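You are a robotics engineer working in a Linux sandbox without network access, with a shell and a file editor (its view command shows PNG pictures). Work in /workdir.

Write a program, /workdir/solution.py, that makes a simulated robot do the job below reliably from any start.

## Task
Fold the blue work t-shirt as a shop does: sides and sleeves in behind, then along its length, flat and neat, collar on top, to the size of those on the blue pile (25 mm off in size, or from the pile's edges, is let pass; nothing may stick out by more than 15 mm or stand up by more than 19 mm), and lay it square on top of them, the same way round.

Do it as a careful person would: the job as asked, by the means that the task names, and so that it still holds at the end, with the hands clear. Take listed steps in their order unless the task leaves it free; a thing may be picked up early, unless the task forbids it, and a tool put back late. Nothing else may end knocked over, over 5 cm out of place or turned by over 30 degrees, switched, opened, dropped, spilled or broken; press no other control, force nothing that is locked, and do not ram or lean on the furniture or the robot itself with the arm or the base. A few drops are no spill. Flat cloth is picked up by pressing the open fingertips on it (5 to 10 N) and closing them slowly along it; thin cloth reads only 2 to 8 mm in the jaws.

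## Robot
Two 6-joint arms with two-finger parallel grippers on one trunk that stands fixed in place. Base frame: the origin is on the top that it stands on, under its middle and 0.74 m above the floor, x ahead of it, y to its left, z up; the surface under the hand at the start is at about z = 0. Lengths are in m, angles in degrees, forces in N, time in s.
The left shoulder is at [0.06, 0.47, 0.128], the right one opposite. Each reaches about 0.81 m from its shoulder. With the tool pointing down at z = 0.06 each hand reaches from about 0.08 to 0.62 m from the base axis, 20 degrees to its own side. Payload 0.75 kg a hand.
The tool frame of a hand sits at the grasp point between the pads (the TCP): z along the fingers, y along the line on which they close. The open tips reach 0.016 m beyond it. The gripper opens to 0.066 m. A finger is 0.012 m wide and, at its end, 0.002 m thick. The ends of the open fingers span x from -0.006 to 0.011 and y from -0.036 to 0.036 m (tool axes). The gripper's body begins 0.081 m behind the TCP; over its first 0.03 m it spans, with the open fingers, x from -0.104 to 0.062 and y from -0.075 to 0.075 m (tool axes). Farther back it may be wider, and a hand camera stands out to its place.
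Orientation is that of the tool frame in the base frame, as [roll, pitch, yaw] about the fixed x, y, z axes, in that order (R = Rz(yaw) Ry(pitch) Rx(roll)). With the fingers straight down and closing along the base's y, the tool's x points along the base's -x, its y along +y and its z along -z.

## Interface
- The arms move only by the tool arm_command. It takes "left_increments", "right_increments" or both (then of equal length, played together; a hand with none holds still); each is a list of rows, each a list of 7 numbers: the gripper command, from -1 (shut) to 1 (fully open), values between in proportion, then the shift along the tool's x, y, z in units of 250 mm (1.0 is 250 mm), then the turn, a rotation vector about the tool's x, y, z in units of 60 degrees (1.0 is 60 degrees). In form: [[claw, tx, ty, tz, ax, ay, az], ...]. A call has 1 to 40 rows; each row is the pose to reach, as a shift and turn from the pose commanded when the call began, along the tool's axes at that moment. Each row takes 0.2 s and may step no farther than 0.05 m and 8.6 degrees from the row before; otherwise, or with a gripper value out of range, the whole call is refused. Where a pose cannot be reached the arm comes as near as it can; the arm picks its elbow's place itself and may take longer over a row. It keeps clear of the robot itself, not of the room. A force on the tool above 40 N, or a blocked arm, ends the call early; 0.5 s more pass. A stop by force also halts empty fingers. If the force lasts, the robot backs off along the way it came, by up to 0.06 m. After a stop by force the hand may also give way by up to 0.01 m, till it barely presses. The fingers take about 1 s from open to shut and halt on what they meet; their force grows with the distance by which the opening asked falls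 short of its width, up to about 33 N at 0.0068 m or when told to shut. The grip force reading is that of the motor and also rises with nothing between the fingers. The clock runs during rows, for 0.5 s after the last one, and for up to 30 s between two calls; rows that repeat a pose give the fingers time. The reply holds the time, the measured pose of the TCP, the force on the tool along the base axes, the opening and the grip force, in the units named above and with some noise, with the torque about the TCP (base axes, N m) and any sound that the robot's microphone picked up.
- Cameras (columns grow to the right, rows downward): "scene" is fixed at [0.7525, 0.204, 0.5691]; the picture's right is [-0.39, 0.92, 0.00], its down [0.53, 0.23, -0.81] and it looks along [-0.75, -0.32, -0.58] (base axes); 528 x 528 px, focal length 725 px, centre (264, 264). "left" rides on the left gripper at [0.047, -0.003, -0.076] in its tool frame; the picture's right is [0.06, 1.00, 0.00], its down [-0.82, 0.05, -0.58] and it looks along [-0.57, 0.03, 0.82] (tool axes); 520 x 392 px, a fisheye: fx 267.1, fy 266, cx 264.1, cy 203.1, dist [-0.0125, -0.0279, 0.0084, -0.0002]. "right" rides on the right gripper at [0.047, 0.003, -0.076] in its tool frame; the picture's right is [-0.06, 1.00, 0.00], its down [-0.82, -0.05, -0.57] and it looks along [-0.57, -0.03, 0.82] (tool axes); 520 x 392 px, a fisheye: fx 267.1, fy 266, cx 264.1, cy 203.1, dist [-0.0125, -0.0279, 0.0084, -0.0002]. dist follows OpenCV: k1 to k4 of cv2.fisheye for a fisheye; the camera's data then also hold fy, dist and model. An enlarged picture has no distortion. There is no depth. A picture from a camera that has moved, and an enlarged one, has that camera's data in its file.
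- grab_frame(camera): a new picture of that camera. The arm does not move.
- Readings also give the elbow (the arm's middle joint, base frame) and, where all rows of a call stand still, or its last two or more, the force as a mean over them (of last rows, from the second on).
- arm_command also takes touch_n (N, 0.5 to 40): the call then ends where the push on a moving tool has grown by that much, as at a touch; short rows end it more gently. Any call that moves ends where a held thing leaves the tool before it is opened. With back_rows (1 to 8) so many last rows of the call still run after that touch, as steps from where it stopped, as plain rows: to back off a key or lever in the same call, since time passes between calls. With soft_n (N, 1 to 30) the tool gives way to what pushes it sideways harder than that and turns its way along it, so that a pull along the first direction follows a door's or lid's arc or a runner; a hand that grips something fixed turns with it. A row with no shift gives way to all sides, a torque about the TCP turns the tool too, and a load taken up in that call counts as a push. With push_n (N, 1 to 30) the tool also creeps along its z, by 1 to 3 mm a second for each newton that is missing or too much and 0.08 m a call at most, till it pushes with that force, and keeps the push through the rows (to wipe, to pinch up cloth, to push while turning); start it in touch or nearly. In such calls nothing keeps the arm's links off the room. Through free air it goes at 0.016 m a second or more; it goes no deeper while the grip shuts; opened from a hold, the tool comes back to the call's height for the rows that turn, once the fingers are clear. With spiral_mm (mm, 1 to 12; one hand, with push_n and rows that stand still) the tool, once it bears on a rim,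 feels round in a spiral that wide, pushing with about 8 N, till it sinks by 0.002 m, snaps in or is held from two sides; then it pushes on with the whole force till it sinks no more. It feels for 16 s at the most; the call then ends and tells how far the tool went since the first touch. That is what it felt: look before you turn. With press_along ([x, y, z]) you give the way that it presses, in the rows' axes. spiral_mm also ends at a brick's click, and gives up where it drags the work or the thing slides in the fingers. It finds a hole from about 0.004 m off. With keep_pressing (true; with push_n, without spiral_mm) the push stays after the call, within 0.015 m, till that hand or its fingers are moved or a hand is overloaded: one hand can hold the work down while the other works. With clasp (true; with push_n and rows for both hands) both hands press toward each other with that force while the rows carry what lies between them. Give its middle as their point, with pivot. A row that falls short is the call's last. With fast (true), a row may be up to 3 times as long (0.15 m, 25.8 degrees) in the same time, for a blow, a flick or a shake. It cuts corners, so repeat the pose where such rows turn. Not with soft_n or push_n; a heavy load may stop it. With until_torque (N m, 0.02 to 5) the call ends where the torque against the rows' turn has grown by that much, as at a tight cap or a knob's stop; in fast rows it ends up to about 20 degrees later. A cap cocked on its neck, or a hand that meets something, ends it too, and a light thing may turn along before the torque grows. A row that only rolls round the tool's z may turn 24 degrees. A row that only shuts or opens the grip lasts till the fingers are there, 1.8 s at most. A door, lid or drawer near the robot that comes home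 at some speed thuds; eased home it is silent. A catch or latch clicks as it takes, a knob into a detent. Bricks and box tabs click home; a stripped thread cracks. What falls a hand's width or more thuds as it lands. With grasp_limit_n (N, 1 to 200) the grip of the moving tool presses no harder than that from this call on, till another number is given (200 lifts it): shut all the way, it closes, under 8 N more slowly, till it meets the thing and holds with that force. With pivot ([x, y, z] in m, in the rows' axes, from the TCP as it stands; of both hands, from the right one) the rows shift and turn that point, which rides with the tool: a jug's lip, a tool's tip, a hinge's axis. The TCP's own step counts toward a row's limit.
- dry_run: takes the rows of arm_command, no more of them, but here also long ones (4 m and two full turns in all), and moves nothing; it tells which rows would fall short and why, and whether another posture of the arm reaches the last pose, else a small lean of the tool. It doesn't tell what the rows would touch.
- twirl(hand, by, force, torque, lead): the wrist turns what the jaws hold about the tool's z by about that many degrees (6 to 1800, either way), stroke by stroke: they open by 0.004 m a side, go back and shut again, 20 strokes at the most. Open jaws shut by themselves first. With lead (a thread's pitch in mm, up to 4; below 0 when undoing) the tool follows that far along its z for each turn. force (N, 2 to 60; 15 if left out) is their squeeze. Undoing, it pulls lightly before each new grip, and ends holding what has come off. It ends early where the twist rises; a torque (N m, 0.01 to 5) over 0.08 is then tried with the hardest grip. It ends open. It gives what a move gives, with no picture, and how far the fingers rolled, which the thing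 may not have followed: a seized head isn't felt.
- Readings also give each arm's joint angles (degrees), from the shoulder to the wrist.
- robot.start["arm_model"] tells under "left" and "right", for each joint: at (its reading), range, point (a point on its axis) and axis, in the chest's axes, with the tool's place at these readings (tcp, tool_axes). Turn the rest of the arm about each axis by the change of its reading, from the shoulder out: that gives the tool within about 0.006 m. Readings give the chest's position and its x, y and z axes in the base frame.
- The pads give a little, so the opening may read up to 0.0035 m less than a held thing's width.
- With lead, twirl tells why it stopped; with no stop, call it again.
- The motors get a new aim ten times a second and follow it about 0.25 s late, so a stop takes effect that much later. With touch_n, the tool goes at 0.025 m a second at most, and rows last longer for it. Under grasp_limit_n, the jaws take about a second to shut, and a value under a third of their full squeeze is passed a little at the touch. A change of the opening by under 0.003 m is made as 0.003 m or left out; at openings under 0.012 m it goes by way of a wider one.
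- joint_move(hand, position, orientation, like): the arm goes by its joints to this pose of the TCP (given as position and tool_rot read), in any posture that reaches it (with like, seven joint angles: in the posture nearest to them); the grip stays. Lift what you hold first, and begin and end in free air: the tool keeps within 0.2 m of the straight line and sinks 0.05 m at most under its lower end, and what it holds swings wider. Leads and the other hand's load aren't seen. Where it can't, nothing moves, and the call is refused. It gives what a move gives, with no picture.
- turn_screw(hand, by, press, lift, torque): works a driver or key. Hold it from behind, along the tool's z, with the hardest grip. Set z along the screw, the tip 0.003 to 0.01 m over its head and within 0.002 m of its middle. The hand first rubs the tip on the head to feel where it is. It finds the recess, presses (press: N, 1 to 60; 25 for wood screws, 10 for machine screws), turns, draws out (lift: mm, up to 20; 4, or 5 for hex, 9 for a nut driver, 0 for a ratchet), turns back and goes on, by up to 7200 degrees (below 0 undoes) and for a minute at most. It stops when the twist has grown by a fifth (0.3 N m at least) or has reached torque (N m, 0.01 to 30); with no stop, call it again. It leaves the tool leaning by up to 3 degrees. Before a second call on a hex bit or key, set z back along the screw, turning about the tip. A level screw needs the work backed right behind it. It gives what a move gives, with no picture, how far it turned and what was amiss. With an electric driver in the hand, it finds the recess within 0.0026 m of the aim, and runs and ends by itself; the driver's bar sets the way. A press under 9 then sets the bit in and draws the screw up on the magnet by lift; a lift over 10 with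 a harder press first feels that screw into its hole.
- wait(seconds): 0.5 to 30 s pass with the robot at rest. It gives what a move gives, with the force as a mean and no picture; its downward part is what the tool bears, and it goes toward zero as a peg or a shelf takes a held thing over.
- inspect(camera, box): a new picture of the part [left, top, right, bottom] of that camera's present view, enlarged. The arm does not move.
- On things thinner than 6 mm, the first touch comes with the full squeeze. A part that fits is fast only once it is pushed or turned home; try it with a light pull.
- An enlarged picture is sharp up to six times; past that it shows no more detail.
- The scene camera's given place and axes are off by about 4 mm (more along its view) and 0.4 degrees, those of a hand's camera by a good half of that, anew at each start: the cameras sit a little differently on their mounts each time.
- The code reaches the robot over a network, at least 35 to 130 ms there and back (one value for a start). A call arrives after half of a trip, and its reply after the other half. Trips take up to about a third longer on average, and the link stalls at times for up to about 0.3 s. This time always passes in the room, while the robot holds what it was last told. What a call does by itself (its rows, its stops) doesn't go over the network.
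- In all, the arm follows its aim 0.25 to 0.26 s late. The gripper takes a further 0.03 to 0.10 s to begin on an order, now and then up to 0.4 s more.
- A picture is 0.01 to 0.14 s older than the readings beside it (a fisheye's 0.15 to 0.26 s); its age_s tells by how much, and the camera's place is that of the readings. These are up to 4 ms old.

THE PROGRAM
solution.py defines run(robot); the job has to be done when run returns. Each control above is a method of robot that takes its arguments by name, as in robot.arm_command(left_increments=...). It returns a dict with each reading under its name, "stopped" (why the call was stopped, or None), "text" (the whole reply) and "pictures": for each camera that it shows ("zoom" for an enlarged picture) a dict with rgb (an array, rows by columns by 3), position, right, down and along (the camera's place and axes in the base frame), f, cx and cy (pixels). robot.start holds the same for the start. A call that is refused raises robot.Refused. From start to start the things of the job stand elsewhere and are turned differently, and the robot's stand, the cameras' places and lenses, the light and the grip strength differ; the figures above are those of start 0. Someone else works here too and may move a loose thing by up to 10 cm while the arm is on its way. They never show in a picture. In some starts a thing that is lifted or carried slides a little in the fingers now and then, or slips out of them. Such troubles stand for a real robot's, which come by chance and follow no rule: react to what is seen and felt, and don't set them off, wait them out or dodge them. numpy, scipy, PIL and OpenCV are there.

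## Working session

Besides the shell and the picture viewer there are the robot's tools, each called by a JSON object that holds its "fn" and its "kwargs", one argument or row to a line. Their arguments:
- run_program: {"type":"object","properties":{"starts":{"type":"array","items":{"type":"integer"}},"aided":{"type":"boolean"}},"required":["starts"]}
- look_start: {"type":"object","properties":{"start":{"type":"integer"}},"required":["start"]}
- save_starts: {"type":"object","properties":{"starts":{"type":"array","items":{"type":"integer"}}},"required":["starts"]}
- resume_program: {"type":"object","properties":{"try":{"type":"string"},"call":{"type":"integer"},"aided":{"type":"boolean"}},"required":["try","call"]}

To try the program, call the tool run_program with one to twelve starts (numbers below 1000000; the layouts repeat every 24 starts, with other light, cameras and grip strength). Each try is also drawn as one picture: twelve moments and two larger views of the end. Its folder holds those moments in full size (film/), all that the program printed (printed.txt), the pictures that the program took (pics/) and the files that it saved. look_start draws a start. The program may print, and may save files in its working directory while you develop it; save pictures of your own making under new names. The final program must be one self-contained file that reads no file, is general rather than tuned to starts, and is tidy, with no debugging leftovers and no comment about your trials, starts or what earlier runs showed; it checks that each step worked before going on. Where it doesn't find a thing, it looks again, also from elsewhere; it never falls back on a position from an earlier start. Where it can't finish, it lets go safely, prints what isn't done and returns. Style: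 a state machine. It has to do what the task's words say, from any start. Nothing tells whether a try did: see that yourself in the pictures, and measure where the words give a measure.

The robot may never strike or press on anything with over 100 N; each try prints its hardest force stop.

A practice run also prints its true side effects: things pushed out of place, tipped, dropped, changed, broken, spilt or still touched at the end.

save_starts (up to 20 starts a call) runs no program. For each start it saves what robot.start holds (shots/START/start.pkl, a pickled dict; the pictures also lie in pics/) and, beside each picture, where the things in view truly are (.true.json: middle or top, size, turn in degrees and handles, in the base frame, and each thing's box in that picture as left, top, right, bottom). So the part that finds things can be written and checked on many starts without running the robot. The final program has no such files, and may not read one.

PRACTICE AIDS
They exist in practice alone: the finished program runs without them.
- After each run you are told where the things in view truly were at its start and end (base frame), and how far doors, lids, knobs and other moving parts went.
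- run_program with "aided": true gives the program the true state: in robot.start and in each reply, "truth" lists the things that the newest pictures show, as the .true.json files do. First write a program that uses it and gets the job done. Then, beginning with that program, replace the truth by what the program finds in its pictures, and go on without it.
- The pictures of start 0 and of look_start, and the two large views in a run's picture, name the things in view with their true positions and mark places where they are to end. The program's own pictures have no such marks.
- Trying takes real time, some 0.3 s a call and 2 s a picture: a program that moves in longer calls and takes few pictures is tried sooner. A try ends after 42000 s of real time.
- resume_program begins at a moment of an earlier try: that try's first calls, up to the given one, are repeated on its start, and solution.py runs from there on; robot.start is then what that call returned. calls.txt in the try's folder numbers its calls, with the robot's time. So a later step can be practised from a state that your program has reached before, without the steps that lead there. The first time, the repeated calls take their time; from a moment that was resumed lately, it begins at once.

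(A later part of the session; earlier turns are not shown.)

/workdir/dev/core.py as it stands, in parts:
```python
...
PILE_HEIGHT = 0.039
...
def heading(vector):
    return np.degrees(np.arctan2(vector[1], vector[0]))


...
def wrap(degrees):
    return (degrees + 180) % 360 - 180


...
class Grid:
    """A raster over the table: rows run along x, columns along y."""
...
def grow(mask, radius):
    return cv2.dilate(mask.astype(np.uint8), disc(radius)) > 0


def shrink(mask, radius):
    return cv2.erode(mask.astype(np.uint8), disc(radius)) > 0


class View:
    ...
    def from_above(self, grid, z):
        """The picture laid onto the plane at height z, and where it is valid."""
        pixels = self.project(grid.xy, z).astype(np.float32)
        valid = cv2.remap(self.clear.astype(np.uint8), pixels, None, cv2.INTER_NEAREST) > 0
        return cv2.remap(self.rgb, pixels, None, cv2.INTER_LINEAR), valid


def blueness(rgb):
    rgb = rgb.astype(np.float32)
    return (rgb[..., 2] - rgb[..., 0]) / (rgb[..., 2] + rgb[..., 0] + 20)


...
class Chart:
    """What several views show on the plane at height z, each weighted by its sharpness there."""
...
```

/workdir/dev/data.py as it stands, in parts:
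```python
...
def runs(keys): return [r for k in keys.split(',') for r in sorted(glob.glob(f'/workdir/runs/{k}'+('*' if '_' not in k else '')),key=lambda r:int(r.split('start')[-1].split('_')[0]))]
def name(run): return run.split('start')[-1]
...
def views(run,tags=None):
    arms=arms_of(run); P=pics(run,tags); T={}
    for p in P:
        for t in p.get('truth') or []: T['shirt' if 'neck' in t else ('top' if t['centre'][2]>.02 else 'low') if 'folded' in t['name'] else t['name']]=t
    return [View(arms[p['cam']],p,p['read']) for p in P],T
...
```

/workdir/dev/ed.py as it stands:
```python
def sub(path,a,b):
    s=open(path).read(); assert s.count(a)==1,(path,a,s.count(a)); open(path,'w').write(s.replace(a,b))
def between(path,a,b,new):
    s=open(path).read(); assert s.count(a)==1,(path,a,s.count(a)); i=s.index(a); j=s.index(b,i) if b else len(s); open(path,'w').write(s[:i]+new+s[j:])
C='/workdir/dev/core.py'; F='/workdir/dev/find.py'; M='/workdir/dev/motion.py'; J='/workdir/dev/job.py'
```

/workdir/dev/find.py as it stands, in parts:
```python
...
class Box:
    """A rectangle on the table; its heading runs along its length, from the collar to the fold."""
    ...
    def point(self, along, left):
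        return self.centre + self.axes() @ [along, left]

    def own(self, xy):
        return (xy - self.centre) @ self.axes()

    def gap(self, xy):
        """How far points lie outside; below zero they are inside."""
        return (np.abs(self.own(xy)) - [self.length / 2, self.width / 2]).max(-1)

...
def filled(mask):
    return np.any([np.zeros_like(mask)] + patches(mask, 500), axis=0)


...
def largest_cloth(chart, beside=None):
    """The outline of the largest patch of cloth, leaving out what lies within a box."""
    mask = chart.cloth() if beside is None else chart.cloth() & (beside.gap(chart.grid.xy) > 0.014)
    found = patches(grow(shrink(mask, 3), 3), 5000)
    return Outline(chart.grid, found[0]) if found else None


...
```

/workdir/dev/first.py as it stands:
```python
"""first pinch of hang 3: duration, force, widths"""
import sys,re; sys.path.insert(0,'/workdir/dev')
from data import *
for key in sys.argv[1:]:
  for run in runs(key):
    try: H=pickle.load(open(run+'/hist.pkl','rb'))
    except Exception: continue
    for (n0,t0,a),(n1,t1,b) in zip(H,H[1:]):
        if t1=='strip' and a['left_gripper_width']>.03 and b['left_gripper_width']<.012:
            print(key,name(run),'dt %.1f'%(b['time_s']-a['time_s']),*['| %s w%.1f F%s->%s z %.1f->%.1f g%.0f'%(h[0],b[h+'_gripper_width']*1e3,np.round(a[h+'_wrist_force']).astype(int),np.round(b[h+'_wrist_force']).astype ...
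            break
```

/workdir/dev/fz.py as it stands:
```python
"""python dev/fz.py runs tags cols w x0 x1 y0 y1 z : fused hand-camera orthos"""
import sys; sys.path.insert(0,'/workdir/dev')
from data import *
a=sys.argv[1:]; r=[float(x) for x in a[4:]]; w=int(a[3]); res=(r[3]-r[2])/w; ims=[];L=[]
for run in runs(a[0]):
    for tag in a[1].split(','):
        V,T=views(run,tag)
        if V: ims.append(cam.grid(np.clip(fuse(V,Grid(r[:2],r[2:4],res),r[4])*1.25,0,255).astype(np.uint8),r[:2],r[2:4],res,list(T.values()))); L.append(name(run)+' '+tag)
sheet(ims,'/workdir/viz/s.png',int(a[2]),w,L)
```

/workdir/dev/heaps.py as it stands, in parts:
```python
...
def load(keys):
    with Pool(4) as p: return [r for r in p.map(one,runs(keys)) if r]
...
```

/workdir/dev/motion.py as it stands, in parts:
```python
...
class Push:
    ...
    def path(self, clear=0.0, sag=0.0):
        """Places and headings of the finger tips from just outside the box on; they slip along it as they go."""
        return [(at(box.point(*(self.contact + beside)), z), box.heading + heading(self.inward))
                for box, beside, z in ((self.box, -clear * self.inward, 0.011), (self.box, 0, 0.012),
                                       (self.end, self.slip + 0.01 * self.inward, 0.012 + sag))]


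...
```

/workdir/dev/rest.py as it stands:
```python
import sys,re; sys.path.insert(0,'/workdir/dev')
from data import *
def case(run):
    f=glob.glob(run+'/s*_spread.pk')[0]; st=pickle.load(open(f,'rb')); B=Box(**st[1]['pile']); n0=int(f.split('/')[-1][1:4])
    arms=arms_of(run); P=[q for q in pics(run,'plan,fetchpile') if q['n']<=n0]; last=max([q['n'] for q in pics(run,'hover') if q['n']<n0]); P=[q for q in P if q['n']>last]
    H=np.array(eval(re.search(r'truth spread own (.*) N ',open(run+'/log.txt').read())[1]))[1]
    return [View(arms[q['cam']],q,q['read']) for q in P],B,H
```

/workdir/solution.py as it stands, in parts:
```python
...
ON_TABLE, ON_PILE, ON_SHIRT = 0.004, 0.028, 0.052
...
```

View /workdir/viz/s.png

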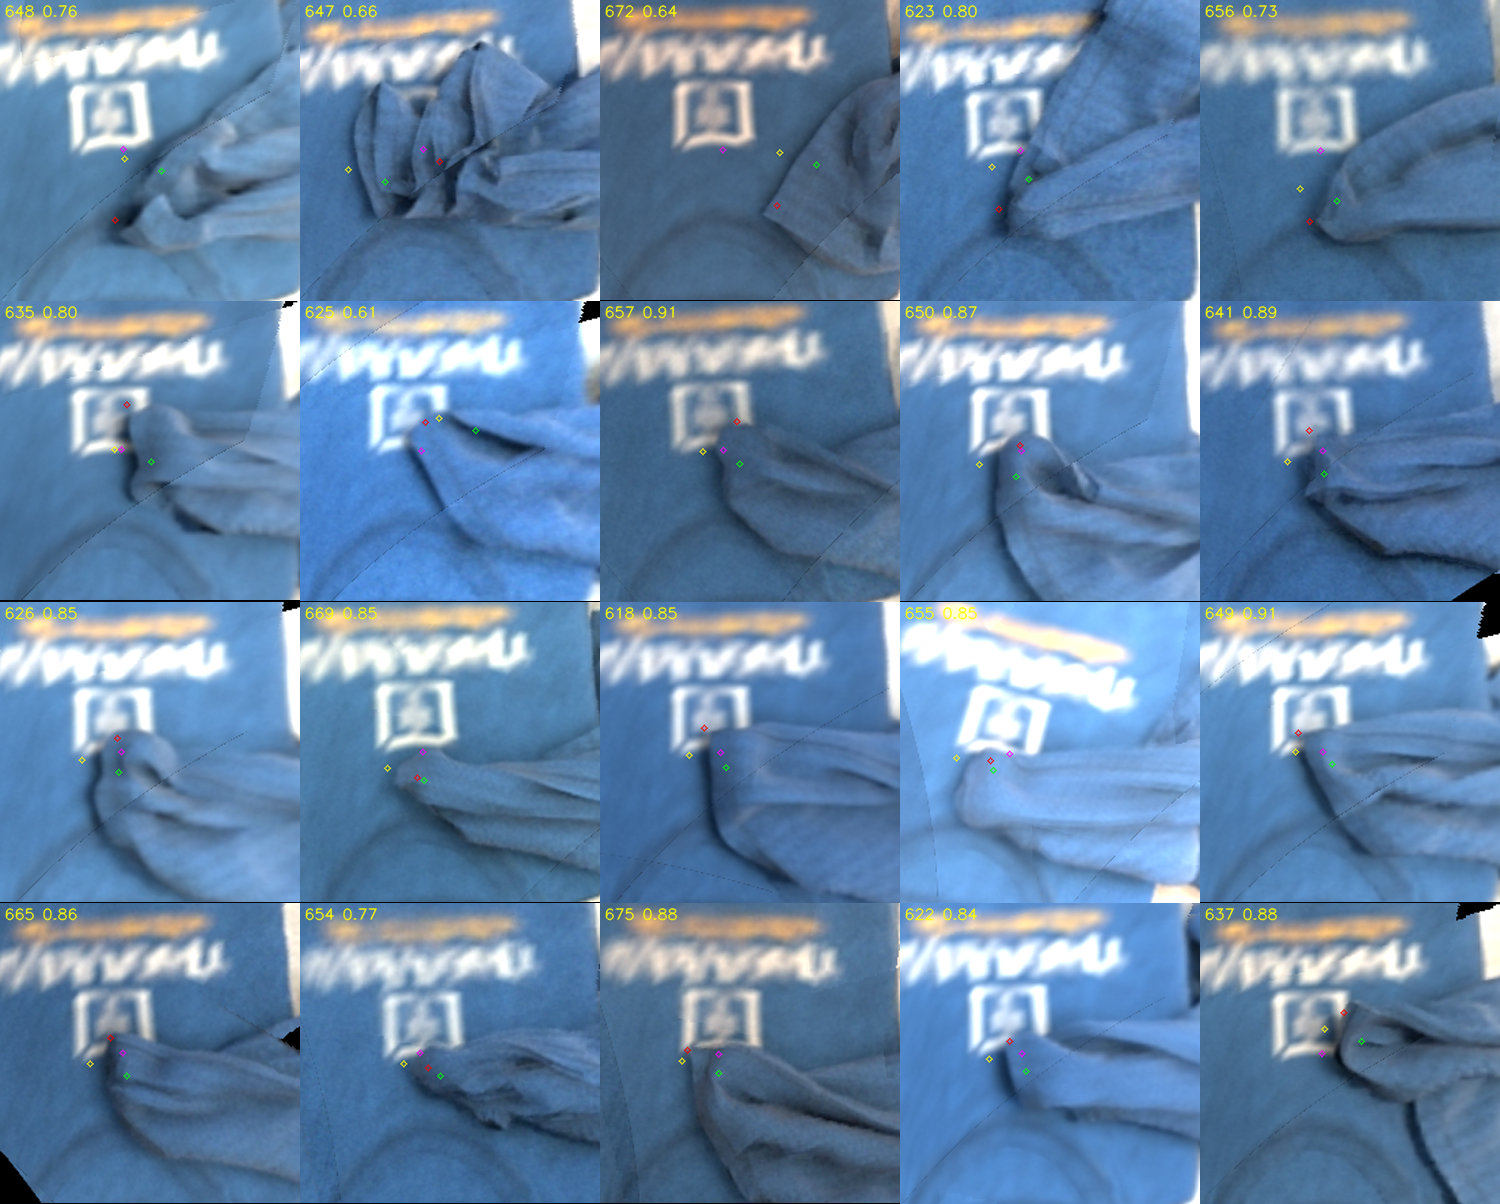

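```bash
cd /workdir && python - <<'E'
import sys; sys.path.insert(0,'dev')
from ed import *
between(F,'def corner_on_pile(','class FlatShirt:','''def unlike_pile(views, pile, grid):
    """From 0 to 1, how much darker and duller than the pile's bare left part its top looks; prints don't count."""
    along, left = pile.own(grid.xy).transpose(2, 0, 1)
    bare = (np.abs(along + 0.05) < 0.06) & (np.abs(left - 0.06) < 0.032)
    total, count = np.zeros((2, *bare.shape), np.float32)
    for view in views:
        rgb, valid = view.from_above(grid, PILE_HEIGHT)
        rgb, valid = cv2.GaussianBlur(rgb.astype(np.float32), (0, 0), 1.2), shrink(valid, 2)
        if (valid & bare).sum() > 500:
            hue = (rgb[..., 1] - rgb[..., 0]) / np.maximum(rgb[..., 2] - rgb[..., 0], 5)
            redder, darker, duller = (np.median(part[valid & bare]) - part
                                      for part in (hue, np.log(rgb.sum(-1) + 1), blueness(rgb)))
            plain = valid & (pile.gap(grid.xy) < -0.02) & ~grow((darker < -0.2) & (duller > 0.09), 3)
            total += plain * (redder / 0.04 + np.maximum(darker, 0) / 0.35 + duller / 0.1)
            count += plain
    return np.clip(total / (count + 1e-6) - 0.3, 0, 1)


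def corner_on_pile(views, pile, expected):
    """The tip of a wedge of cloth that lies on the pile from the right."""
    grid = Grid(*zip(pile.centre - 0.2, pile.centre + 0.2), 0.002)
    cloth = unlike_pile(views, pile, grid)
    offsets = Grid((-0.04, 0.041), (-0.04, 0.041), grid.cell).xy.transpose(2, 0, 1)
    near, scores = np.hypot(*offsets) < 0.04, []
    for way in (-120, -95, -70):
        wedge = near & (np.abs(wrap(heading(offsets) - pile.heading - way)) < 45)
        scores.append(cv2.filter2D(cloth, -1, wedge / wedge.sum() - (near ^ wedge) / (near ^ wedge).sum()))
    score = np.max(scores, 0) - (((grid.xy - expected) / [0.3, 0.17]) ** 2).sum(-1)
    return grid.xy[np.unravel_index(score.argmax(), score.shape)] + [0.005, -0.013] if score.max() > 0.45 else None


''')
E
python - <<'E'
import sys; sys.path.insert(0,'/workdir/dev')
from rest import *
E=[]
for run in runs('031,033,034,035,036'):
    V,B,H=case(run); c=corner_on_pile(V,B,B.point(-.03,.01))
    if c is None: print(name(run),None); continue
    e=(c-H[:2])*1e3; E.append(e); print(name(run),np.round(e),end='; ')
print(np.median(E,0),np.std(E,0))
E
```

```text
606 [-6.  8.]; 608 [-7. -4.]; 614 [8. 7.]; 615 [-2.  6.]; 616 [-8. 15.]; 617 [ 1. -2.]; 618 [-21.  -0.]; 619 [9. 8.]; 620 [-8. -1.]; 621 [-1. -8.]; 622 [-16.   6.]; 623 [ 38. -10.]; 624 [4. 2.]; 625 [  8. -25.]; 626 [-5. 11.]; 627 [-9.  2.]; 628 [  7. -13.]; 629 [4. 6.]; 631 [-3.  3.]; 633 [-13.   4.]; 634 [  3. -10.]; 635 [-38.  -2.]; 636 [ 0. -4.]; 637 [-35.   3.]; 640 [11.  2.]; 641 [-16.   3.]; 642 [-19.  -1.]; 643 [-4. -2.]; 644 [  2. -12.]; 645 [2. 7.]; 646 [-2. -9.]; 647 [-15.  50.]; 648 [ 52. -22.]; 649 [ -7. -13.]; 650 [-5. 15.]; 651 [-1.  1.]; 652 [15. -2.]; 653 [8. 0.]; 654 [2. 5.]; 655 [ 7. 12.]; 656 [29. -6.]; 657 [-13.  12.]; 658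 [-20.   3.]; 659 [-24.  -0.]; 660 [-14.  -2.]; 661 [-15.  14.]; 662 [-17.   5.]; 663 [ 1. -0.]; 664 [7. 5.]; 665 [-12.  -2.]; 666 [-6. -6.]; 667 [-2.  4.]; 668 [ 7. -3.]; 669 [14.  7.]; 670 [-3.  3.]; 671 [5. 8.]; 672 [-18.   5.]; 673 [ 4. -2.]; 674 [-2.  6.]; 675 [  1. -11.]; [-1.951  1.933] [14.732 10.232]
```

```bash
cd /workdir && python - <<'E'
import sys; sys.path.insert(0,'/workdir/dev')
from data import *
V,T=views('runs/036_start666','sweep')
for k,v in T.items(): print(k,v)
E
python dev/res.py 036; python dev/prof.py 036; python dev/first.py 035 036
```

```text
shirt {'name': 'blue work t-shirt', 'centre': [0.378, 0.111, 0.051], 'corners': [[0.536, -0.01, 0.048], [0.546, 0.224, 0.057], [0.21, 0.239, 0.058], [0.221, -0.042, 0.049]], 'top_z': 0.075, 'own_corners': [[0.233, 0.011, 0.047], [0.238, 0.16, 0.046], [0.282, 0.119, 0.044], [0.273, 0.118, 0.059]], 'lies_open': 0.28, 'neck': [0.203, 0.118, 0.041]}
top {'name': 'folded blue work t-shirt', 'centre': [0.368, 0.116, 0.029], 'size': [0.286, 0.372, 0.02], 'yaw': 89.0, 'tilt': 0, 'foot_top_z': [0.02, 0.039]}
low {'name': 'folded blue work t-shirt', 'centre': [0.352, 0.124, 0.009], 'size': [0.286, 0.372, 0.02], 'yaw': 89.0, 'tilt': 0, 'foot_top_z': [-0.004, 0.022]}
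== 664 0.05 4 0.002 
   pinch L7.0R7.3 L6.5R6.5 L6.2R6.0 L6.0R5.5 | strip 0.246 | laid top 0.082
   strip own (383,206) (310,182) (362,-326) (248,-333) (343,-462) quad (421,-479) (452,196) (208,187) (209,-465)
   sides -150|152 -144|146 -132|136 -131|133 len -173|188 N(-156,13) own (-137,-85)(-132,46)(-75,15)(-77,31) quad (173,-119)(177,117)(-141,155)(-128,-150) top 0.073
== 665 0.05 4 0.007 
   pinch L6.2R7.4 L6.2R6.7 L6.0R6.2 L5.7R4.6 | strip 0.254 | laid top 0.079
   strip own (375,208) (303,192) (358,-326) (253,-327) (340,-460) quad (458,-447) (452,202) (198,183) (214,-461)
   sides -160|160 -151|146 -139|136 -133|131 len -186|178 N(-165,9) own (-132,-111)(-138,54)(-102,19)(-96,-2) quad (168,-123)(171,121)(-155,150)(-136,-160) top 0.072
== 666 0.05 10 0.002 
   pinch L6.2R6.5 L6.0R5.2 L6.0R4.7 L5.7R4.7 | strip 0.254 | laid top 0.077
   strip own (372,212) (302,205) (376,-309) (249,-328) (337,-455) quad (453,-443) (451,203) (200,204) (209,-451)
   sides -163|132 -156|133 -141|128 -133|132 len -183|181 N(-165,0) own (-133,-107)(-130,41)(-86,1)(-95,0) quad (170,-123)(176,111)(-160,120)(-144,-160) top 0.075
== 667 0.05 10 0.007 
   pinch L6.5R6.5 L4.8R6.5 L4.8R6.5 L7.1R6.5 L6.8R6.5 L6.8R6.5 | strip 0.266 | laid top 0.084
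   strip own (377,194) (292,169) (328,-342) (277,-340) (325,-468) quad (456,-449) (452,193) (202,172) (197,-437)
   sides -142|163 -146|165 -141|145 -136|137 len -175|205 N(-143,13) own (-109,-69)(-79,58)(-82,47)(-72,15) quad (191,-134)(197,133)(-108,158)(-119,-151) top 0.077
== 668 0.05 16 0.002 
   pinch L7.6R7.6 L6.9R6.6 L6.6R6.3 L6.3R6.3 | strip 0.254 | laid top 0.074
   strip own (375,208) (310,190) (370,-329) (233,-332) (332,-463) quad (449,-449) (449,200) (199,195) (199,-456)
   sides -152|159 -147|148 -140|139 -130|131 len -178|192 N(-168,4) own (-133,-105)(-131,61)(-102,31)(-86,36) quad (176,-124)(170,114)(-149,162)(-141,-152) top 0.073
== 669 0.05 16 0.007 
   pinch L6.5R6.7 L6.5R6.0 L6.0R5.3 L6.0R5.3 | strip 0.252 | laid top 0.077
   strip own (386,205) (281,187) (357,-319) (267,-341) (345,-458) quad (471,-437) (457,190) (196,180) (200,-442)
   sides -140|164 -137|152 -133|146 -137|131 len -177|195 N(-169,23) own (-123,-71)(-117,74)(-92,15)(-77,53) quad (175,-118)(176,122)(-137,176)(-151,-135) top 0.073
== 670 0.06 4 0.002 
   pinch L6.3R6.6 L5.9R6.3 L5.3R5.9 L5.0R5.0 | strip 0.254 | laid top 0.078
   strip own (373,207) (312,198) (372,-315) (260,-339) (341,-459) quad (460,-447) (457,199) (207,200) (209,-457)
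   sides -153|144 -152|139 -137|130 -131|130 len -190|176 N(-170,-5) own (-132,-70)(-135,45)(-88,-1)(-99,-14) quad (165,-128)(169,119)(-161,143)(-150,-152) top 0.071
== 671 0.06 4 0.007 
   pinch L7.8R5.7 L7.6R4.6 L7.6R4.6 L7.6R6.7 L7.0R6.5 L7.0R6.5 | strip 0.25 | laid top 0.078
   strip own (360,205) (298,194) (369,-324) (253,-336) (339,-461) quad (455,-450) (444,200) (198,194) (202,-461)
   sides -142|139 -157|136 -138|132 -130|131 len -165|207 N(-127,-8) own (-108,-85)(-97,22)(-37,-16)(-48,25) quad (203,-125)(201,125)(-118,139)(-103,-154) top 0.072
== 672 0.06 10 0.002 Not done: the hem corner could not be taken again
   pinch | strip | laid top
   
== 673 0.06 10 0.007 
   pinch L6.7R4.4 L5.2R4.4 L5.2R4.4 L7.0R6.3 L7.0R6.3 L7.0R6.3 | strip 0.252 | laid top 0.076
   strip own (383,213) (304,200) (374,-319) (247,-328) (348,-455) quad (457,-444) (459,199) (194,183) (205,-441)
   sides -126|137 -128|155 -126|143 -132|131 len -172|208 N(-128,23) own (-125,-82)(-92,29)(-49,2)(-49,2) quad (205,122)(-94,169)(-128,-117)(188,-131) top 0.076
== 674 0.06 16 0.002 
   pinch L6.8R4.9 L6.8R4.6 L6.8R4.6 L7.2R7.6 L6.8R6.8 L6.8R6.8 | strip 0.252 | laid top 0.084
   strip own (371,209) (270,192) (339,-319) (240,-330) (324,-454) quad (442,-444) (443,195) (212,204) (216,-459)
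   sides -128|134 -127|138 -127|131 -121|134 len -167|207 N(-140,15) own (-130,-51)(-109,41)(-68,32)(-31,79) quad (198,101)(-111,137)(-137,-116)(185,-129) top 0.083
== 675 0.06 16 0.007 
   pinch L7.4R7.8 L7.0R7.4 L6.6R6.6 L6.2R6.6 | strip 0.248 | laid top 0.081
   strip own (355,214) (305,199) (364,-326) (234,-331) (338,-453) quad (453,-436) (446,206) (199,199) (206,-443)
   sides -145|130 -142|129 -135|124 -131|126 len -174|185 N(-158,-26) own (-146,-82)(-133,33)(-88,12)(-57,65) quad (169,-129)(173,116)(-153,119)(-141,-145) top 0.078
664 0.05 4 0.002                         strip 115|134 113|136 111|136 105|138 219|148 w 250 250 248 244 368 final 307 299 279 269 263 d  51|  6  50| -1 hem +29 top 73
665 0.05 4 0.007                         strip 112|131 108|131 108|133 104|135 210|157 w 244 240 242 240 368 final 323 317 297 278 265 d  59| 19  61| 15 hem +46 top 72
666 0.05 10 0.002                        strip 115|130 115|130 113|134 109|136 215|158 w 246 246 248 246 374 final 296 294 288 272 266 d  46|  4  44|  4 hem +39 top 75
667 0.05 10 0.007                        strip 139|124 145|128 147|132 145|130 225|142 w 264 274 280 276 368 final 320 318 306 284 274 d  23| 34  18| 26 hem +21 top 77
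668 0.05 16 0.002                        strip 124|129 122|125 120|125 114|129 236|137 w 254 248 246 244 374 final 314 312 300 284 262 d  33| 27  35| 29 hem +50 top 73
669 0.05 16 0.007                        strip 131|136 127|138 121|140 115|142 209|152 w 268 266 262 258 362 final 304 300 295 285 270 d  32|  4  40| -6 hem +20 top 73
670 0.06 4 0.002                         strip 119|134 119|136 119|136 115|136 203|148 w 254 256 256 252 352 final 300 300 288 272 262 d  29| 17  29| 15 hem +27 top 71
671 0.06 4 0.007                         strip 115|136 115|138 111|138 107|140 185|182 w 252 254 250 248 368 final 304 296 279 265 248 d  38| 13  34|  8 hem +23 top 72
673 0.06 10 0.007                        strip 108|143 106|143 104|139 100|143 214|169 w 252 250 244 244 384 final 298 290 278 270 248 d  46|  0  50|-10 hem +16 top 76
674 0.06 16 0.002                        strip 126|115 124|125 120|129 116|131 226|135 w 242 250 250 248 362 final 270 272 264 264 244 d  21|  8  21|  1 hem -4 top 83
675 0.06 16 0.007                        strip 116|131 112|129 110|131 104|131 210|143 w 248 242 242 236 354 final 280 280 276 262 260 d   5| 27  11| 27 hem +33 top 78
035 652 dt 2.2 | l w7.4 F[-1 -6 15]->[-3 13 11] z 22.0->22.0 g15 | r w6.6 F[ 7  4 14]->[12  8 13] z 22.8->22.5 g17
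035 653 dt 5.6 | l w6.5 F[  1 -10  15]->[-1  7 11] z 19.7->20.1 g17 | r w7.0 F[ 7  4 17]->[10  7 16] z 23.9->23.5 g14
035 654 dt 5.6 | l w6.8 F[ 0  0 12]->[  3 -15  12] z 21.4->20.7 g13 | r w7.6 F[ 6  4 15]->[ 8  6 16] z 21.2->21.3 g10
035 655 dt 3.1 | l w4.2 F[-4 13 13]->[  2 -13  12] z 23.7->22.8 g29 | r w6.5 F[ 2  1 13]->[ 1  0 11] z 24.2->23.7 g19
035 656 dt 2.1 | l w6.4 F[ 0 -8 18]->[-2 10 13] z 22.9->22.6 g18 | r w6.2 F[ 9  6 16]->[-10  -8  12] z 16.4->16.5 g21
035 657 dt 5.6 | l w6.1 F[ 0 -5 16]->[-2 10 11] z 21.2->21.1 g16 | r w6.5 F[ 9  6 16]->[-3 -3 11] z 24.7->24.9 g17
035 659 dt 2.1 | l w6.4 F[ 0 -4 15]->[-1  3 14] z 25.8->25.9 g28 | r w6.7 F[ 3  2 15]->[ 9  8 16] z 22.4->22.3 g19
035 660 dt 5.5 | l w6.3 F[-1 -6 19]->[-1  4 17] z 24.6->24.4 g25 | r w7.3 F[-1 -2 19]->[-6 -4 16] z 21.3->21.5 g16
035 661 dt 5.5 | l w3.9 F[-2  8 20]->[ 2 -9 17] z 24.6->22.2 g10 | r w3.9 F[-4 -4 20]->[ 8  5 18] z 16.4->16.1 g26
035 662 dt 2.4 | l w6.7 F[ 0 -6 20]->[ 0  5 16] z 24.8->23.9 g18 | r w8.1 F[-2 -4 20]->[-7 -5 17] z 20.9->21.1 g16
035 663 dt 5.6 | l w7.5 F[ 0 -7 21]->[  3 -14  18] z 23.6->23.6 g16 | r w8.3 F[ 6  4 19]->[ 8  6 16] z 25.2->25.2 g14
036 664 dt 5.6 | l w7.0 F[  1 -10  18]->[  3 -14  16] z 20.5->19.8 g18 | r w7.3 F[ 4  1 18]->[ 3  2 14] z 20.0->20.1 g23
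036 665 dt 5.5 | l w6.2 F[ 0 -4 17]->[ 2 -8 15] z 25.2->24.6 g17 | r w7.4 F[-2 -3 15]->[ 1  2 14] z 20.6->20.9 g8
036 666 dt 5.5 | l w6.2 F[-1 -8 18]->[  0 -10  16] z 33.6->33.4 g23 | r w6.5 F[ 5  3 17]->[ 3  3 13] z 25.0->25.1 g12
036 667 dt 5.7 | l w6.5 F[ 0  2 15]->[  0 -13  15] z 22.3->22.1 g16 | r w6.5 F[ 3  3 18]->[ 4  3 15] z 20.2->20.4 g16
036 668 dt 5.6 | l w7.6 F[ -1 -11  17]->[-2 10 12] z 21.2->21.4 g10 | r w7.6 F[ 0 -2 15]->[ 6  5 15] z 21.6->21.5 g10
036 669 dt 2.2 | l w6.5 F[-2  0 16]->[-1  4 14] z 21.4->21.1 g22 | r w6.7 F[ 6  5 17]->[ 5  4 14] z 23.5->23.7 g22
036 670 dt 5.6 | l w6.3 F[  0 -10  15]->[  1 -10  13] z 24.4->24.8 g19 | r w6.6 F[ 4  2 18]->[-3  0 14] z 19.6->19.5 g17
036 671 dt 5.5 | l w7.8 F[-1 -9 18]->[  2 -10  14] z 20.8->20.8 g17 | r w5.7 F[ 4  3 18]->[-1 -2 14] z 16.5->16.5 g20
036 673 dt 5.5 | l w6.7 F[-4 13 15]->[ 0 -2 14] z 21.8->21.7 g15 | r w4.4 F[-6 -6 17]->[-3 -4 15] z 18.3->18.1 g33
036 674 dt 2.8 | l w6.8 F[-1  9 15]->[  1 -10  16] z 27.9->28.0 g19 | r w4.9 F[ 3  2 15]->[ 7  5 14] z 29.7->29.6 g33
036 675 dt 5.6 | l w7.4 F[-4 14 15]->[  2 -11  16] z 25.6->25.8 g19 | r w7.8 F[ 2  2 19]->[-5 -6 14] z 19.4->19.7 g16
```

```bash
cd /workdir && python dev/fz.py 036 sweep 4 440 .1 .6 -.11 .36 .05; grep -c . runs/036_start667/log.txt; grep '##' runs/036_start667/log.txt | cut -c1-110 | tr '\n' ';'
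```

```text
176
## survey;## pile {'centre': [0.362, 0.412], 'heading': -11.036, 'length': 0.35, 'width': 0.279} -0.664;## pick_up;## pick_up;## pick_up;## rested;## fetch_pile;## push [0.363 0.409] -8.309 [0.363 0.122] 0;## plan [0.363 0.122] 0.156;## spread;## up;## fold_sides;## side [ 0.407 -0.19 ] [0.44  0.367];## hang2;## turn;## take_fold;## strip {'centre': [0.332, -0.305], 'heading': 90.346, 'length': 0.35, 'width': 0.266} {'centre': [0.366, 0.1;## lifted;## lay_on_pile;## hang3;## mid;## down;## laid;## pat_down;## patted;## return_pile;## push [0.366 0.122] 0.612 [0.386 0.412] 2.836;## plan [0.378 0.302] 2.31;## push [0.408 0.297] 1.523 [0.38  0.412] 2.836;## plan [0.39 0.37] 2.841;## push [0.402 0.381] -1.834 [0.38  0.412] 2.836;## plan [0.388 0.415] 2.547;## end;
```

View /workdir/viz/s.png

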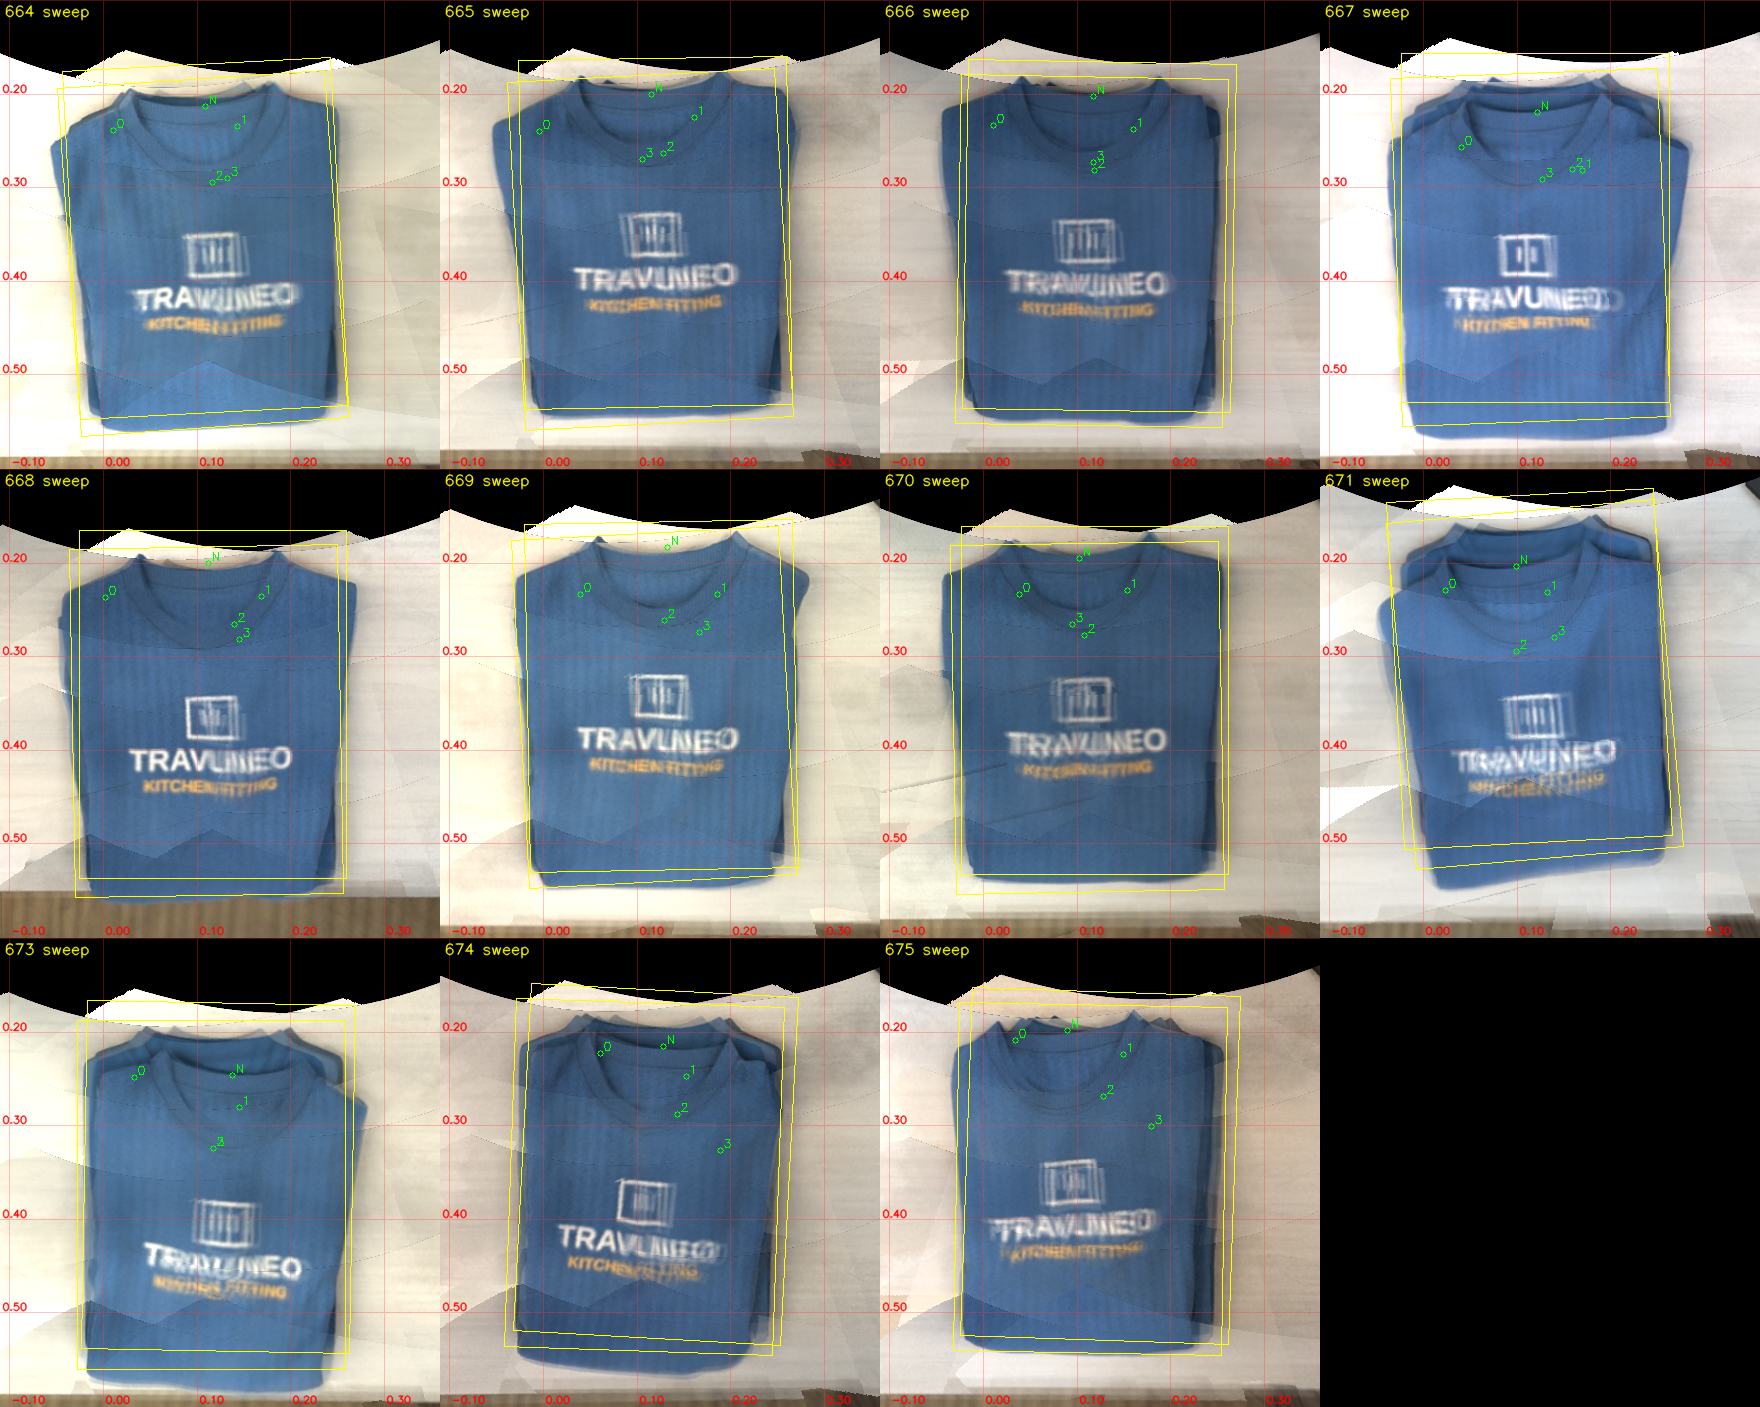

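```bash
cd /workdir && cat dev/height.py; python dev/height.py 036_start664,036_start666,036_start668,036_start670,036_start674,036_start675 sweep 2
```

```text
"""python dev/height.py runs tags cols [z0] : fused ortho + plane-sweep heights"""
import sys; sys.path.insert(0,'/workdir/dev')
from data import *
def heights(V,xr,yr,zs,res=.001,win=17):
    G=Grid(xr,yr,res); S=[]
    for z in zs:
        s=0;w=0;q=0;w2=0
        for v in V:
            a,m=v.from_above(G,z); g=np.log(a.astype(np.float32).sum(-1)+30); g=cv2.GaussianBlur(g,(0,0),1)-cv2.GaussianBlur(g,(0,0),5)
            g=g/np.sqrt(cv2.GaussianBlur(g*g,(0,0),7)+1e-5); p=v.pose()[0]; d=np.sqrt(((G.xy-p[:2])**2).sum(-1)+(p[2]-z)**2)
            k=(shrink(m,8)*((p[2]-z)/d)**4).astype(np.float32); s=s+k*g; w=w+k; q=q+(k*g)**2; w2=w2+k*k
        S.append(cv2.GaussianBlur(s*s-q,(0,0),win/3)/(cv2.GaussianBlur(w*w-w2,(0,0),win/3)+1e-4))
    S=np.array(S); return G,np.array(zs)[S.argmax(0)],S.max(0)
def picture(V,xr,yr,z0,T=None):
    G,Z,C=heights(V,xr,yr,np.arange(z0-.004,z0+.054,.002),win=27); M=shrink(grow(Chart(V,z0+.012,G).share>.5,15),19)
    im=cv2.applyColorMap(np.clip((Z-z0)/.05*255,0,255).astype(np.uint8),cv2.COLORMAP_TURBO)[...,::-1].copy(); im[~M|(C<.08)]//=4
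    print('height pct',np.percentile(Z[M&(C>.15)]-z0,[5,25,50,75,95,99]),'conf',np.median(C[M]))
    return np.hstack([cam.grid(np.clip(fuse(V,G,z0+.018)*1.3,0,255).astype(np.uint8),xr,yr,.001,T),cam.grid(im,xr,yr,.001)])
if __name__=='__main__':
    rows=[];L=[]
    for r in runs(sys.argv[1]):
        for tag in sys.argv[2].split(','):
            V,T=views(r,tag)
            if V: rows.append(picture(V,(.15,.59),(-.09,.33),float(sys.argv[4]) if len(sys.argv)>4 else .039,list(T.values()))); L.append(r.split('/')[-1]+' '+tag)
    sheet(rows,'/workdir/viz/s.png',int(sys.argv[3]),rows[0].shape[1],L)
height pct [0.002 0.014 0.018 0.022 0.03  0.048] conf 0.44021416
height pct [0.    0.018 0.022 0.026 0.034 0.046] conf 0.3918651
height pct [0.004 0.014 0.018 0.022 0.028 0.05 ] conf 0.38937485
height pct [0.004 0.016 0.02  0.024 0.03  0.046] conf 0.40464616
height pct [-0.002  0.01   0.014  0.024  0.036  0.038] conf 0.35265303
height pct [0.01  0.018 0.024 0.026 0.034 0.046] conf 0.38874277
```

View /workdir/viz/s.png

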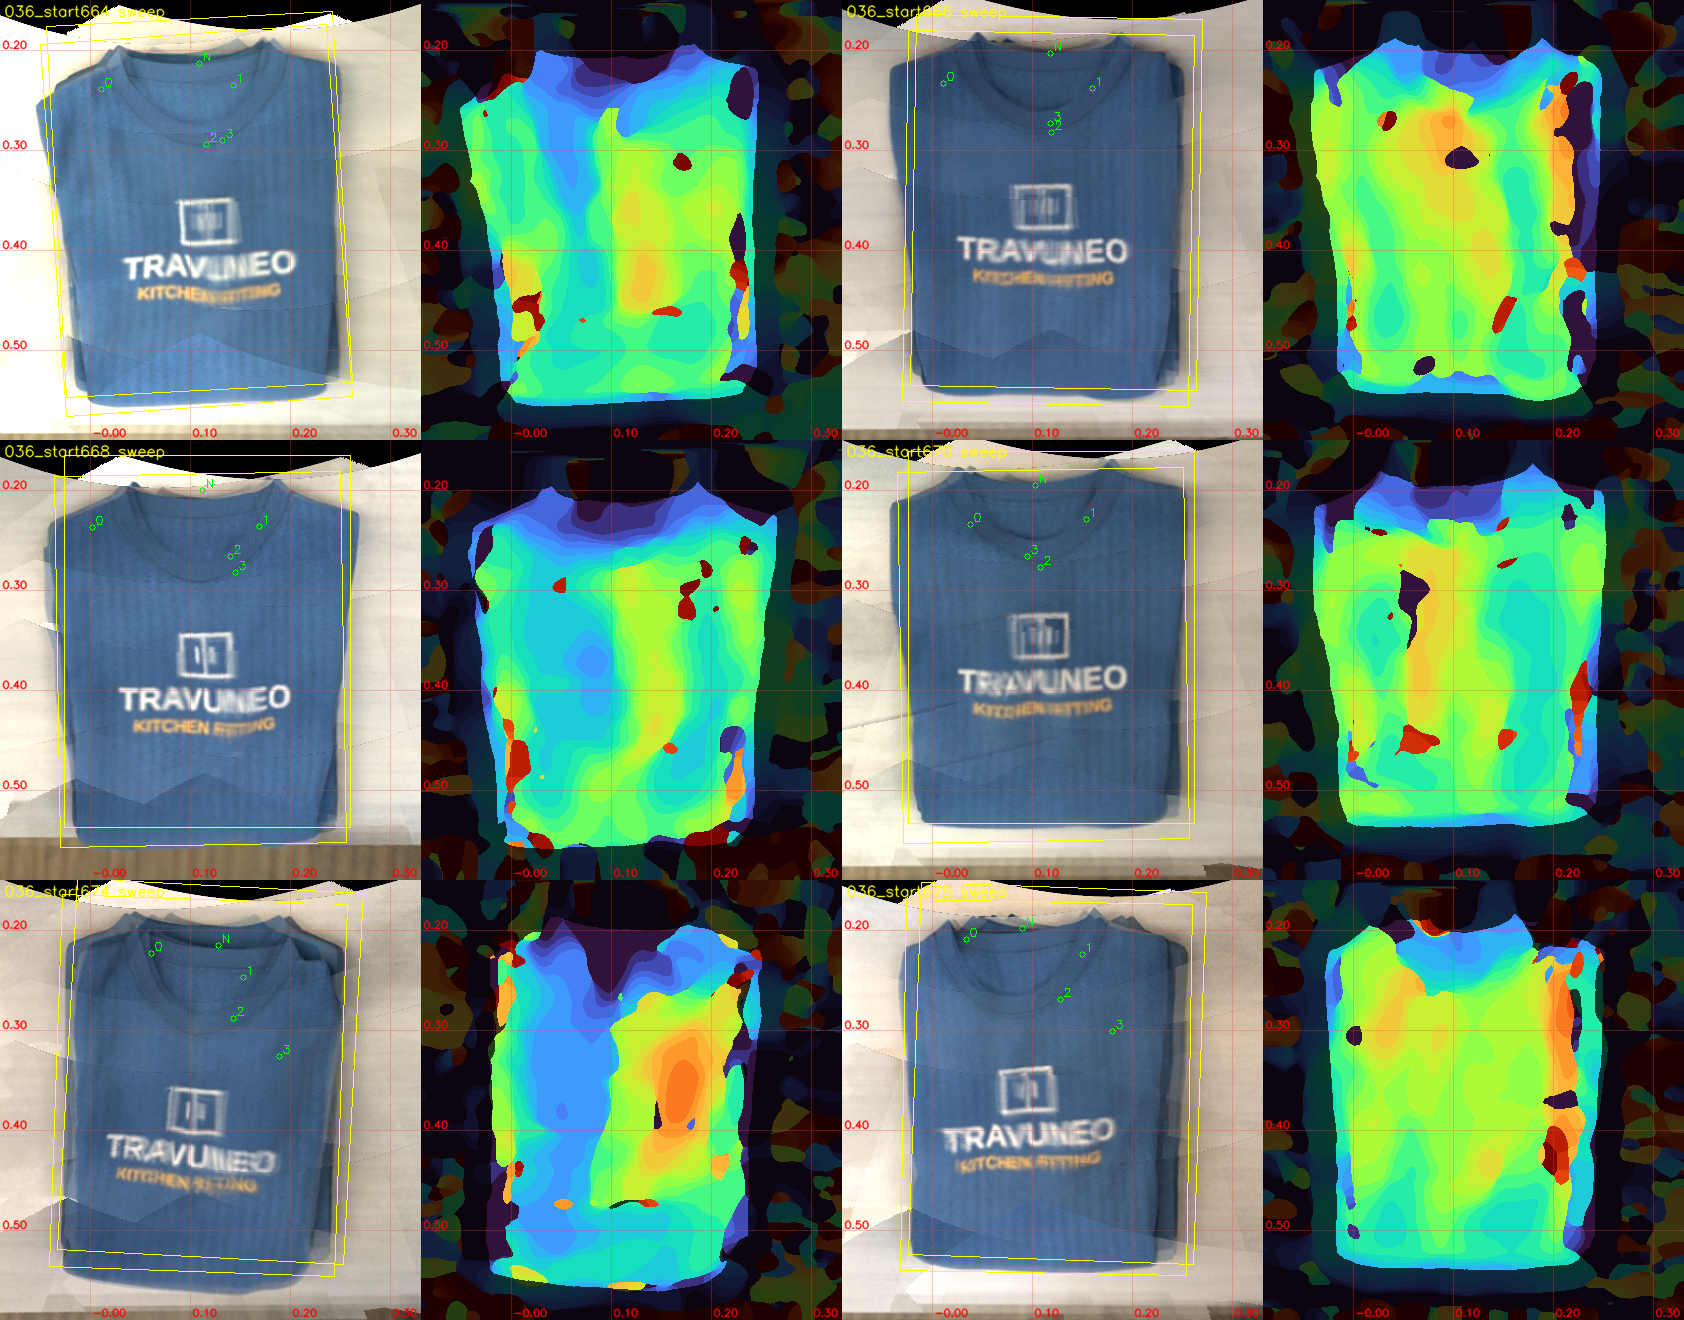

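```bash
cd /workdir && cat > /tmp/p.py <<'E'
import sys; sys.path.insert(0,'/workdir/dev')
from data import *
def logo(chart,box):
    m=chart.seen&(chart.share<.5)&(box.gap(chart.grid.xy)<-.04)&filled(chart.cloth()); P=box.own(chart.grid.xy[m])
    w,v=np.linalg.eigh(np.cov(P.T)); return len(P),np.round(P.mean(0)*1e3),round(wrap(2*heading(v[:,0]))/2)
for run in runs('035,036'):
    V,T=views(run,'patted')
    if not V: continue
    st=pickle.load(open(glob.glob(run+'/s*_patted.pk')[0],'rb')); B=Box(**st[1]['pile']); H=Box(**st[1]['home'])
    TB=Box(T['top']['centre'][:2],T['top']['yaw']-90,.372,.286); c=Chart(V,ON_SHIRT); P=B.own(largest_cloth(c).points)
    print(name(run),len(V),'pile',*logo(Chart(views(run,'survey')[0],PILE_HEIGHT),H),'shirt',*logo(Chart(V,.06),B),'N',np.round(TB.own(np.array(T['shirt']['neck'][:2]))*1e3),'box-truth',np.round(TB.own(B.centre)*1e3),'%.0f'%(B.heading-TB.heading),'%.0f %.0f'%(B.length*1e3,B.width*1e3),'over',np.round(np.r_[-P.min(0),P.max(0)]*1e3-np.tile([B.length,B.width],2)*500))
E
python /tmp/p.py
```

```text
652 4 pile 2094 [40. -1.] 1 shirt 1751 [15. -2.] 3 N [-184.   -1.] box-truth [-2.  7.] -2 359 287 over [17. 35.  1. 18.]
653 5 pile 2272 [40. -0.] 2 shirt 1820 [17.  9.] -2 N [-182.   20.] box-truth [6. 9.] -2 357 288 over [14. 31.  2. 13.]
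654 4 pile 2074 [36. -1.] 2 shirt 1492 [23. -2.] -1 N [-172.   20.] box-truth [ 8. 10.] -2 345 276 over [20. 31. -3. 13.]
655 5 pile 2361 [34.  1.] -1 shirt 1719 [60. -9.] 5 N [-145.    4.] box-truth [ 7. -1.] -2 344 276 over [ 2. 24. 20. 20.]
656 4 pile 2069 [36.  1.] 1 shirt 1507 [19.  0.] -2 N [-177.    3.] box-truth [4. 5.] -1 345 277 over [19. 36. -1. 27.]Traceback (most recent call last):
  File "/tmp/p.py", line 10, in <module>
    TB=Box(T['top']['centre'][:2],T['top']['yaw']-90,.372,.286); c=Chart(V,ON_SHIRT); P=B.own(largest_cloth(c).points)
           ~^^^^^^^
KeyError: 'top'
```

```bash
cd /workdir && sed -i "s/    if not V: continue/    if not V: continue\n    T=views(run,'patted,sweep')[1]\n    if 'top' not in T: continue/" /tmp/p.py && python /tmp/p.py | tail -18
```

```text
656 4 pile 2069 [36.  1.] 1 shirt 1507 [19.  0.] -2 N [-177.    3.] box-truth [4. 5.] -1 345 277 over [19. 36. -1. 27.]
657 4 pile 2099 [43. -1.] 1 shirt 1730 [ 30. -15.] -2 N [-182.   12.] box-truth [-2.  7.] -1 353 280 over [22. 28. -1. 27.]
659 4 pile 2180 [36.  3.] 0 shirt 1510 [ 28. -18.] 2 N [-173.   -3.] box-truth [-4.  2.] -3 348 277 over [12. 49. -4. 30.]
660 4 pile 2011 [40. -2.] 1 shirt 1698 [ 14. -15.] 0 N [-185.   -6.] box-truth [0. 4.] -1 353 280 over [23. 32.  1. 12.]
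661 4 pile 2220 [36.  3.] 0 shirt 1644 [ 38. -23.] 5 N [-170.   40.] box-truth [ 4. 11.] -3 344 275 over [27. 25. -5. 18.]
662 5 pile 2190 [35.  3.] -1 shirt 1557 [16. -5.] -1 N [-179.    4.] box-truth [8. 3.] -1 346 275 over [21. 29. -6. 26.]
663 4 pile 2225 [36.  1.] 1 shirt 1674 [40.  5.] 4 N [-154.   -7.] box-truth [2. 1.] -1 348 278 over [12. 35. 14. 11.]
664 4 pile 2167 [37. -1.] 1 shirt 1688 [41.  7.] 0 N [-156.   14.] box-truth [3. 7.] -3 349 279 over [11. 25.  8.  2.]
665 4 pile 2235 [36.  3.] 0 shirt 1658 [25.  2.] 1 N [-166.   10.] box-truth [1. 5.] -3 347 276 over [18. 32. -1. 12.]
666 5 pile 2155 [36. -1.] 1 shirt 1664 [31. -4.] -1 N [-165.   -1.] box-truth [-0.  1.] -1 349 277 over [ 6. 30.  6. -3.]
667 4 pile 2123 [37.  2.] 1 shirt 1621 [ 48. -13.] 0 N [-144.   13.] box-truth [2. 8.] -1 350 279 over [ 7. 18. 24. 21.]
668 5 pile 2064 [40. -1.] 1 shirt 1584 [32.  1.] 2 N [-169.    5.] box-truth [7. 6.] -3 354 279 over [ 9. 21. 10.  9.]
669 5 pile 2119 [40. -1.] 1 shirt 1591 [27.  2.] 1 N [-170.   24.] box-truth [5. 4.] -3 361 287 over [ 7.  7.  7. 10.]
670 4 pile 2145 [39. -1.] 0 shirt 1762 [28. -4.] 2 N [-170.   -5.] box-truth [-4.  4.] -1 352 280 over [ 7. 17.  1. -1.]
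671 5 pile 2206 [35.  3.] 1 shirt 1626 [71. -2.] 0 N [-127.   -9.] box-truth [5. 1.] -1 350 278 over [-12.  24.  24.   1.]
673 4 pile 2130 [39. -1.] 1 shirt 1751 [68. 13.] -3 N [-128.   23.] box-truth [1. 4.] -2 353 277 over [ 9.  7. 27. 19.]
674 5 pile 2236 [38.  3.] -3 shirt 1663 [ 63. -10.] -3 N [-141.   15.] box-truth [6. 8.] -3 347 272 over [ 1.  6. 25. -9.]
675 4 pile 2261 [38.  4.] -1 shirt 1575 [ 39. -16.] 5 N [-159.  -27.] box-truth [6. 0.] -1 349 274 over [ 8. 10.  1. -2.]
```

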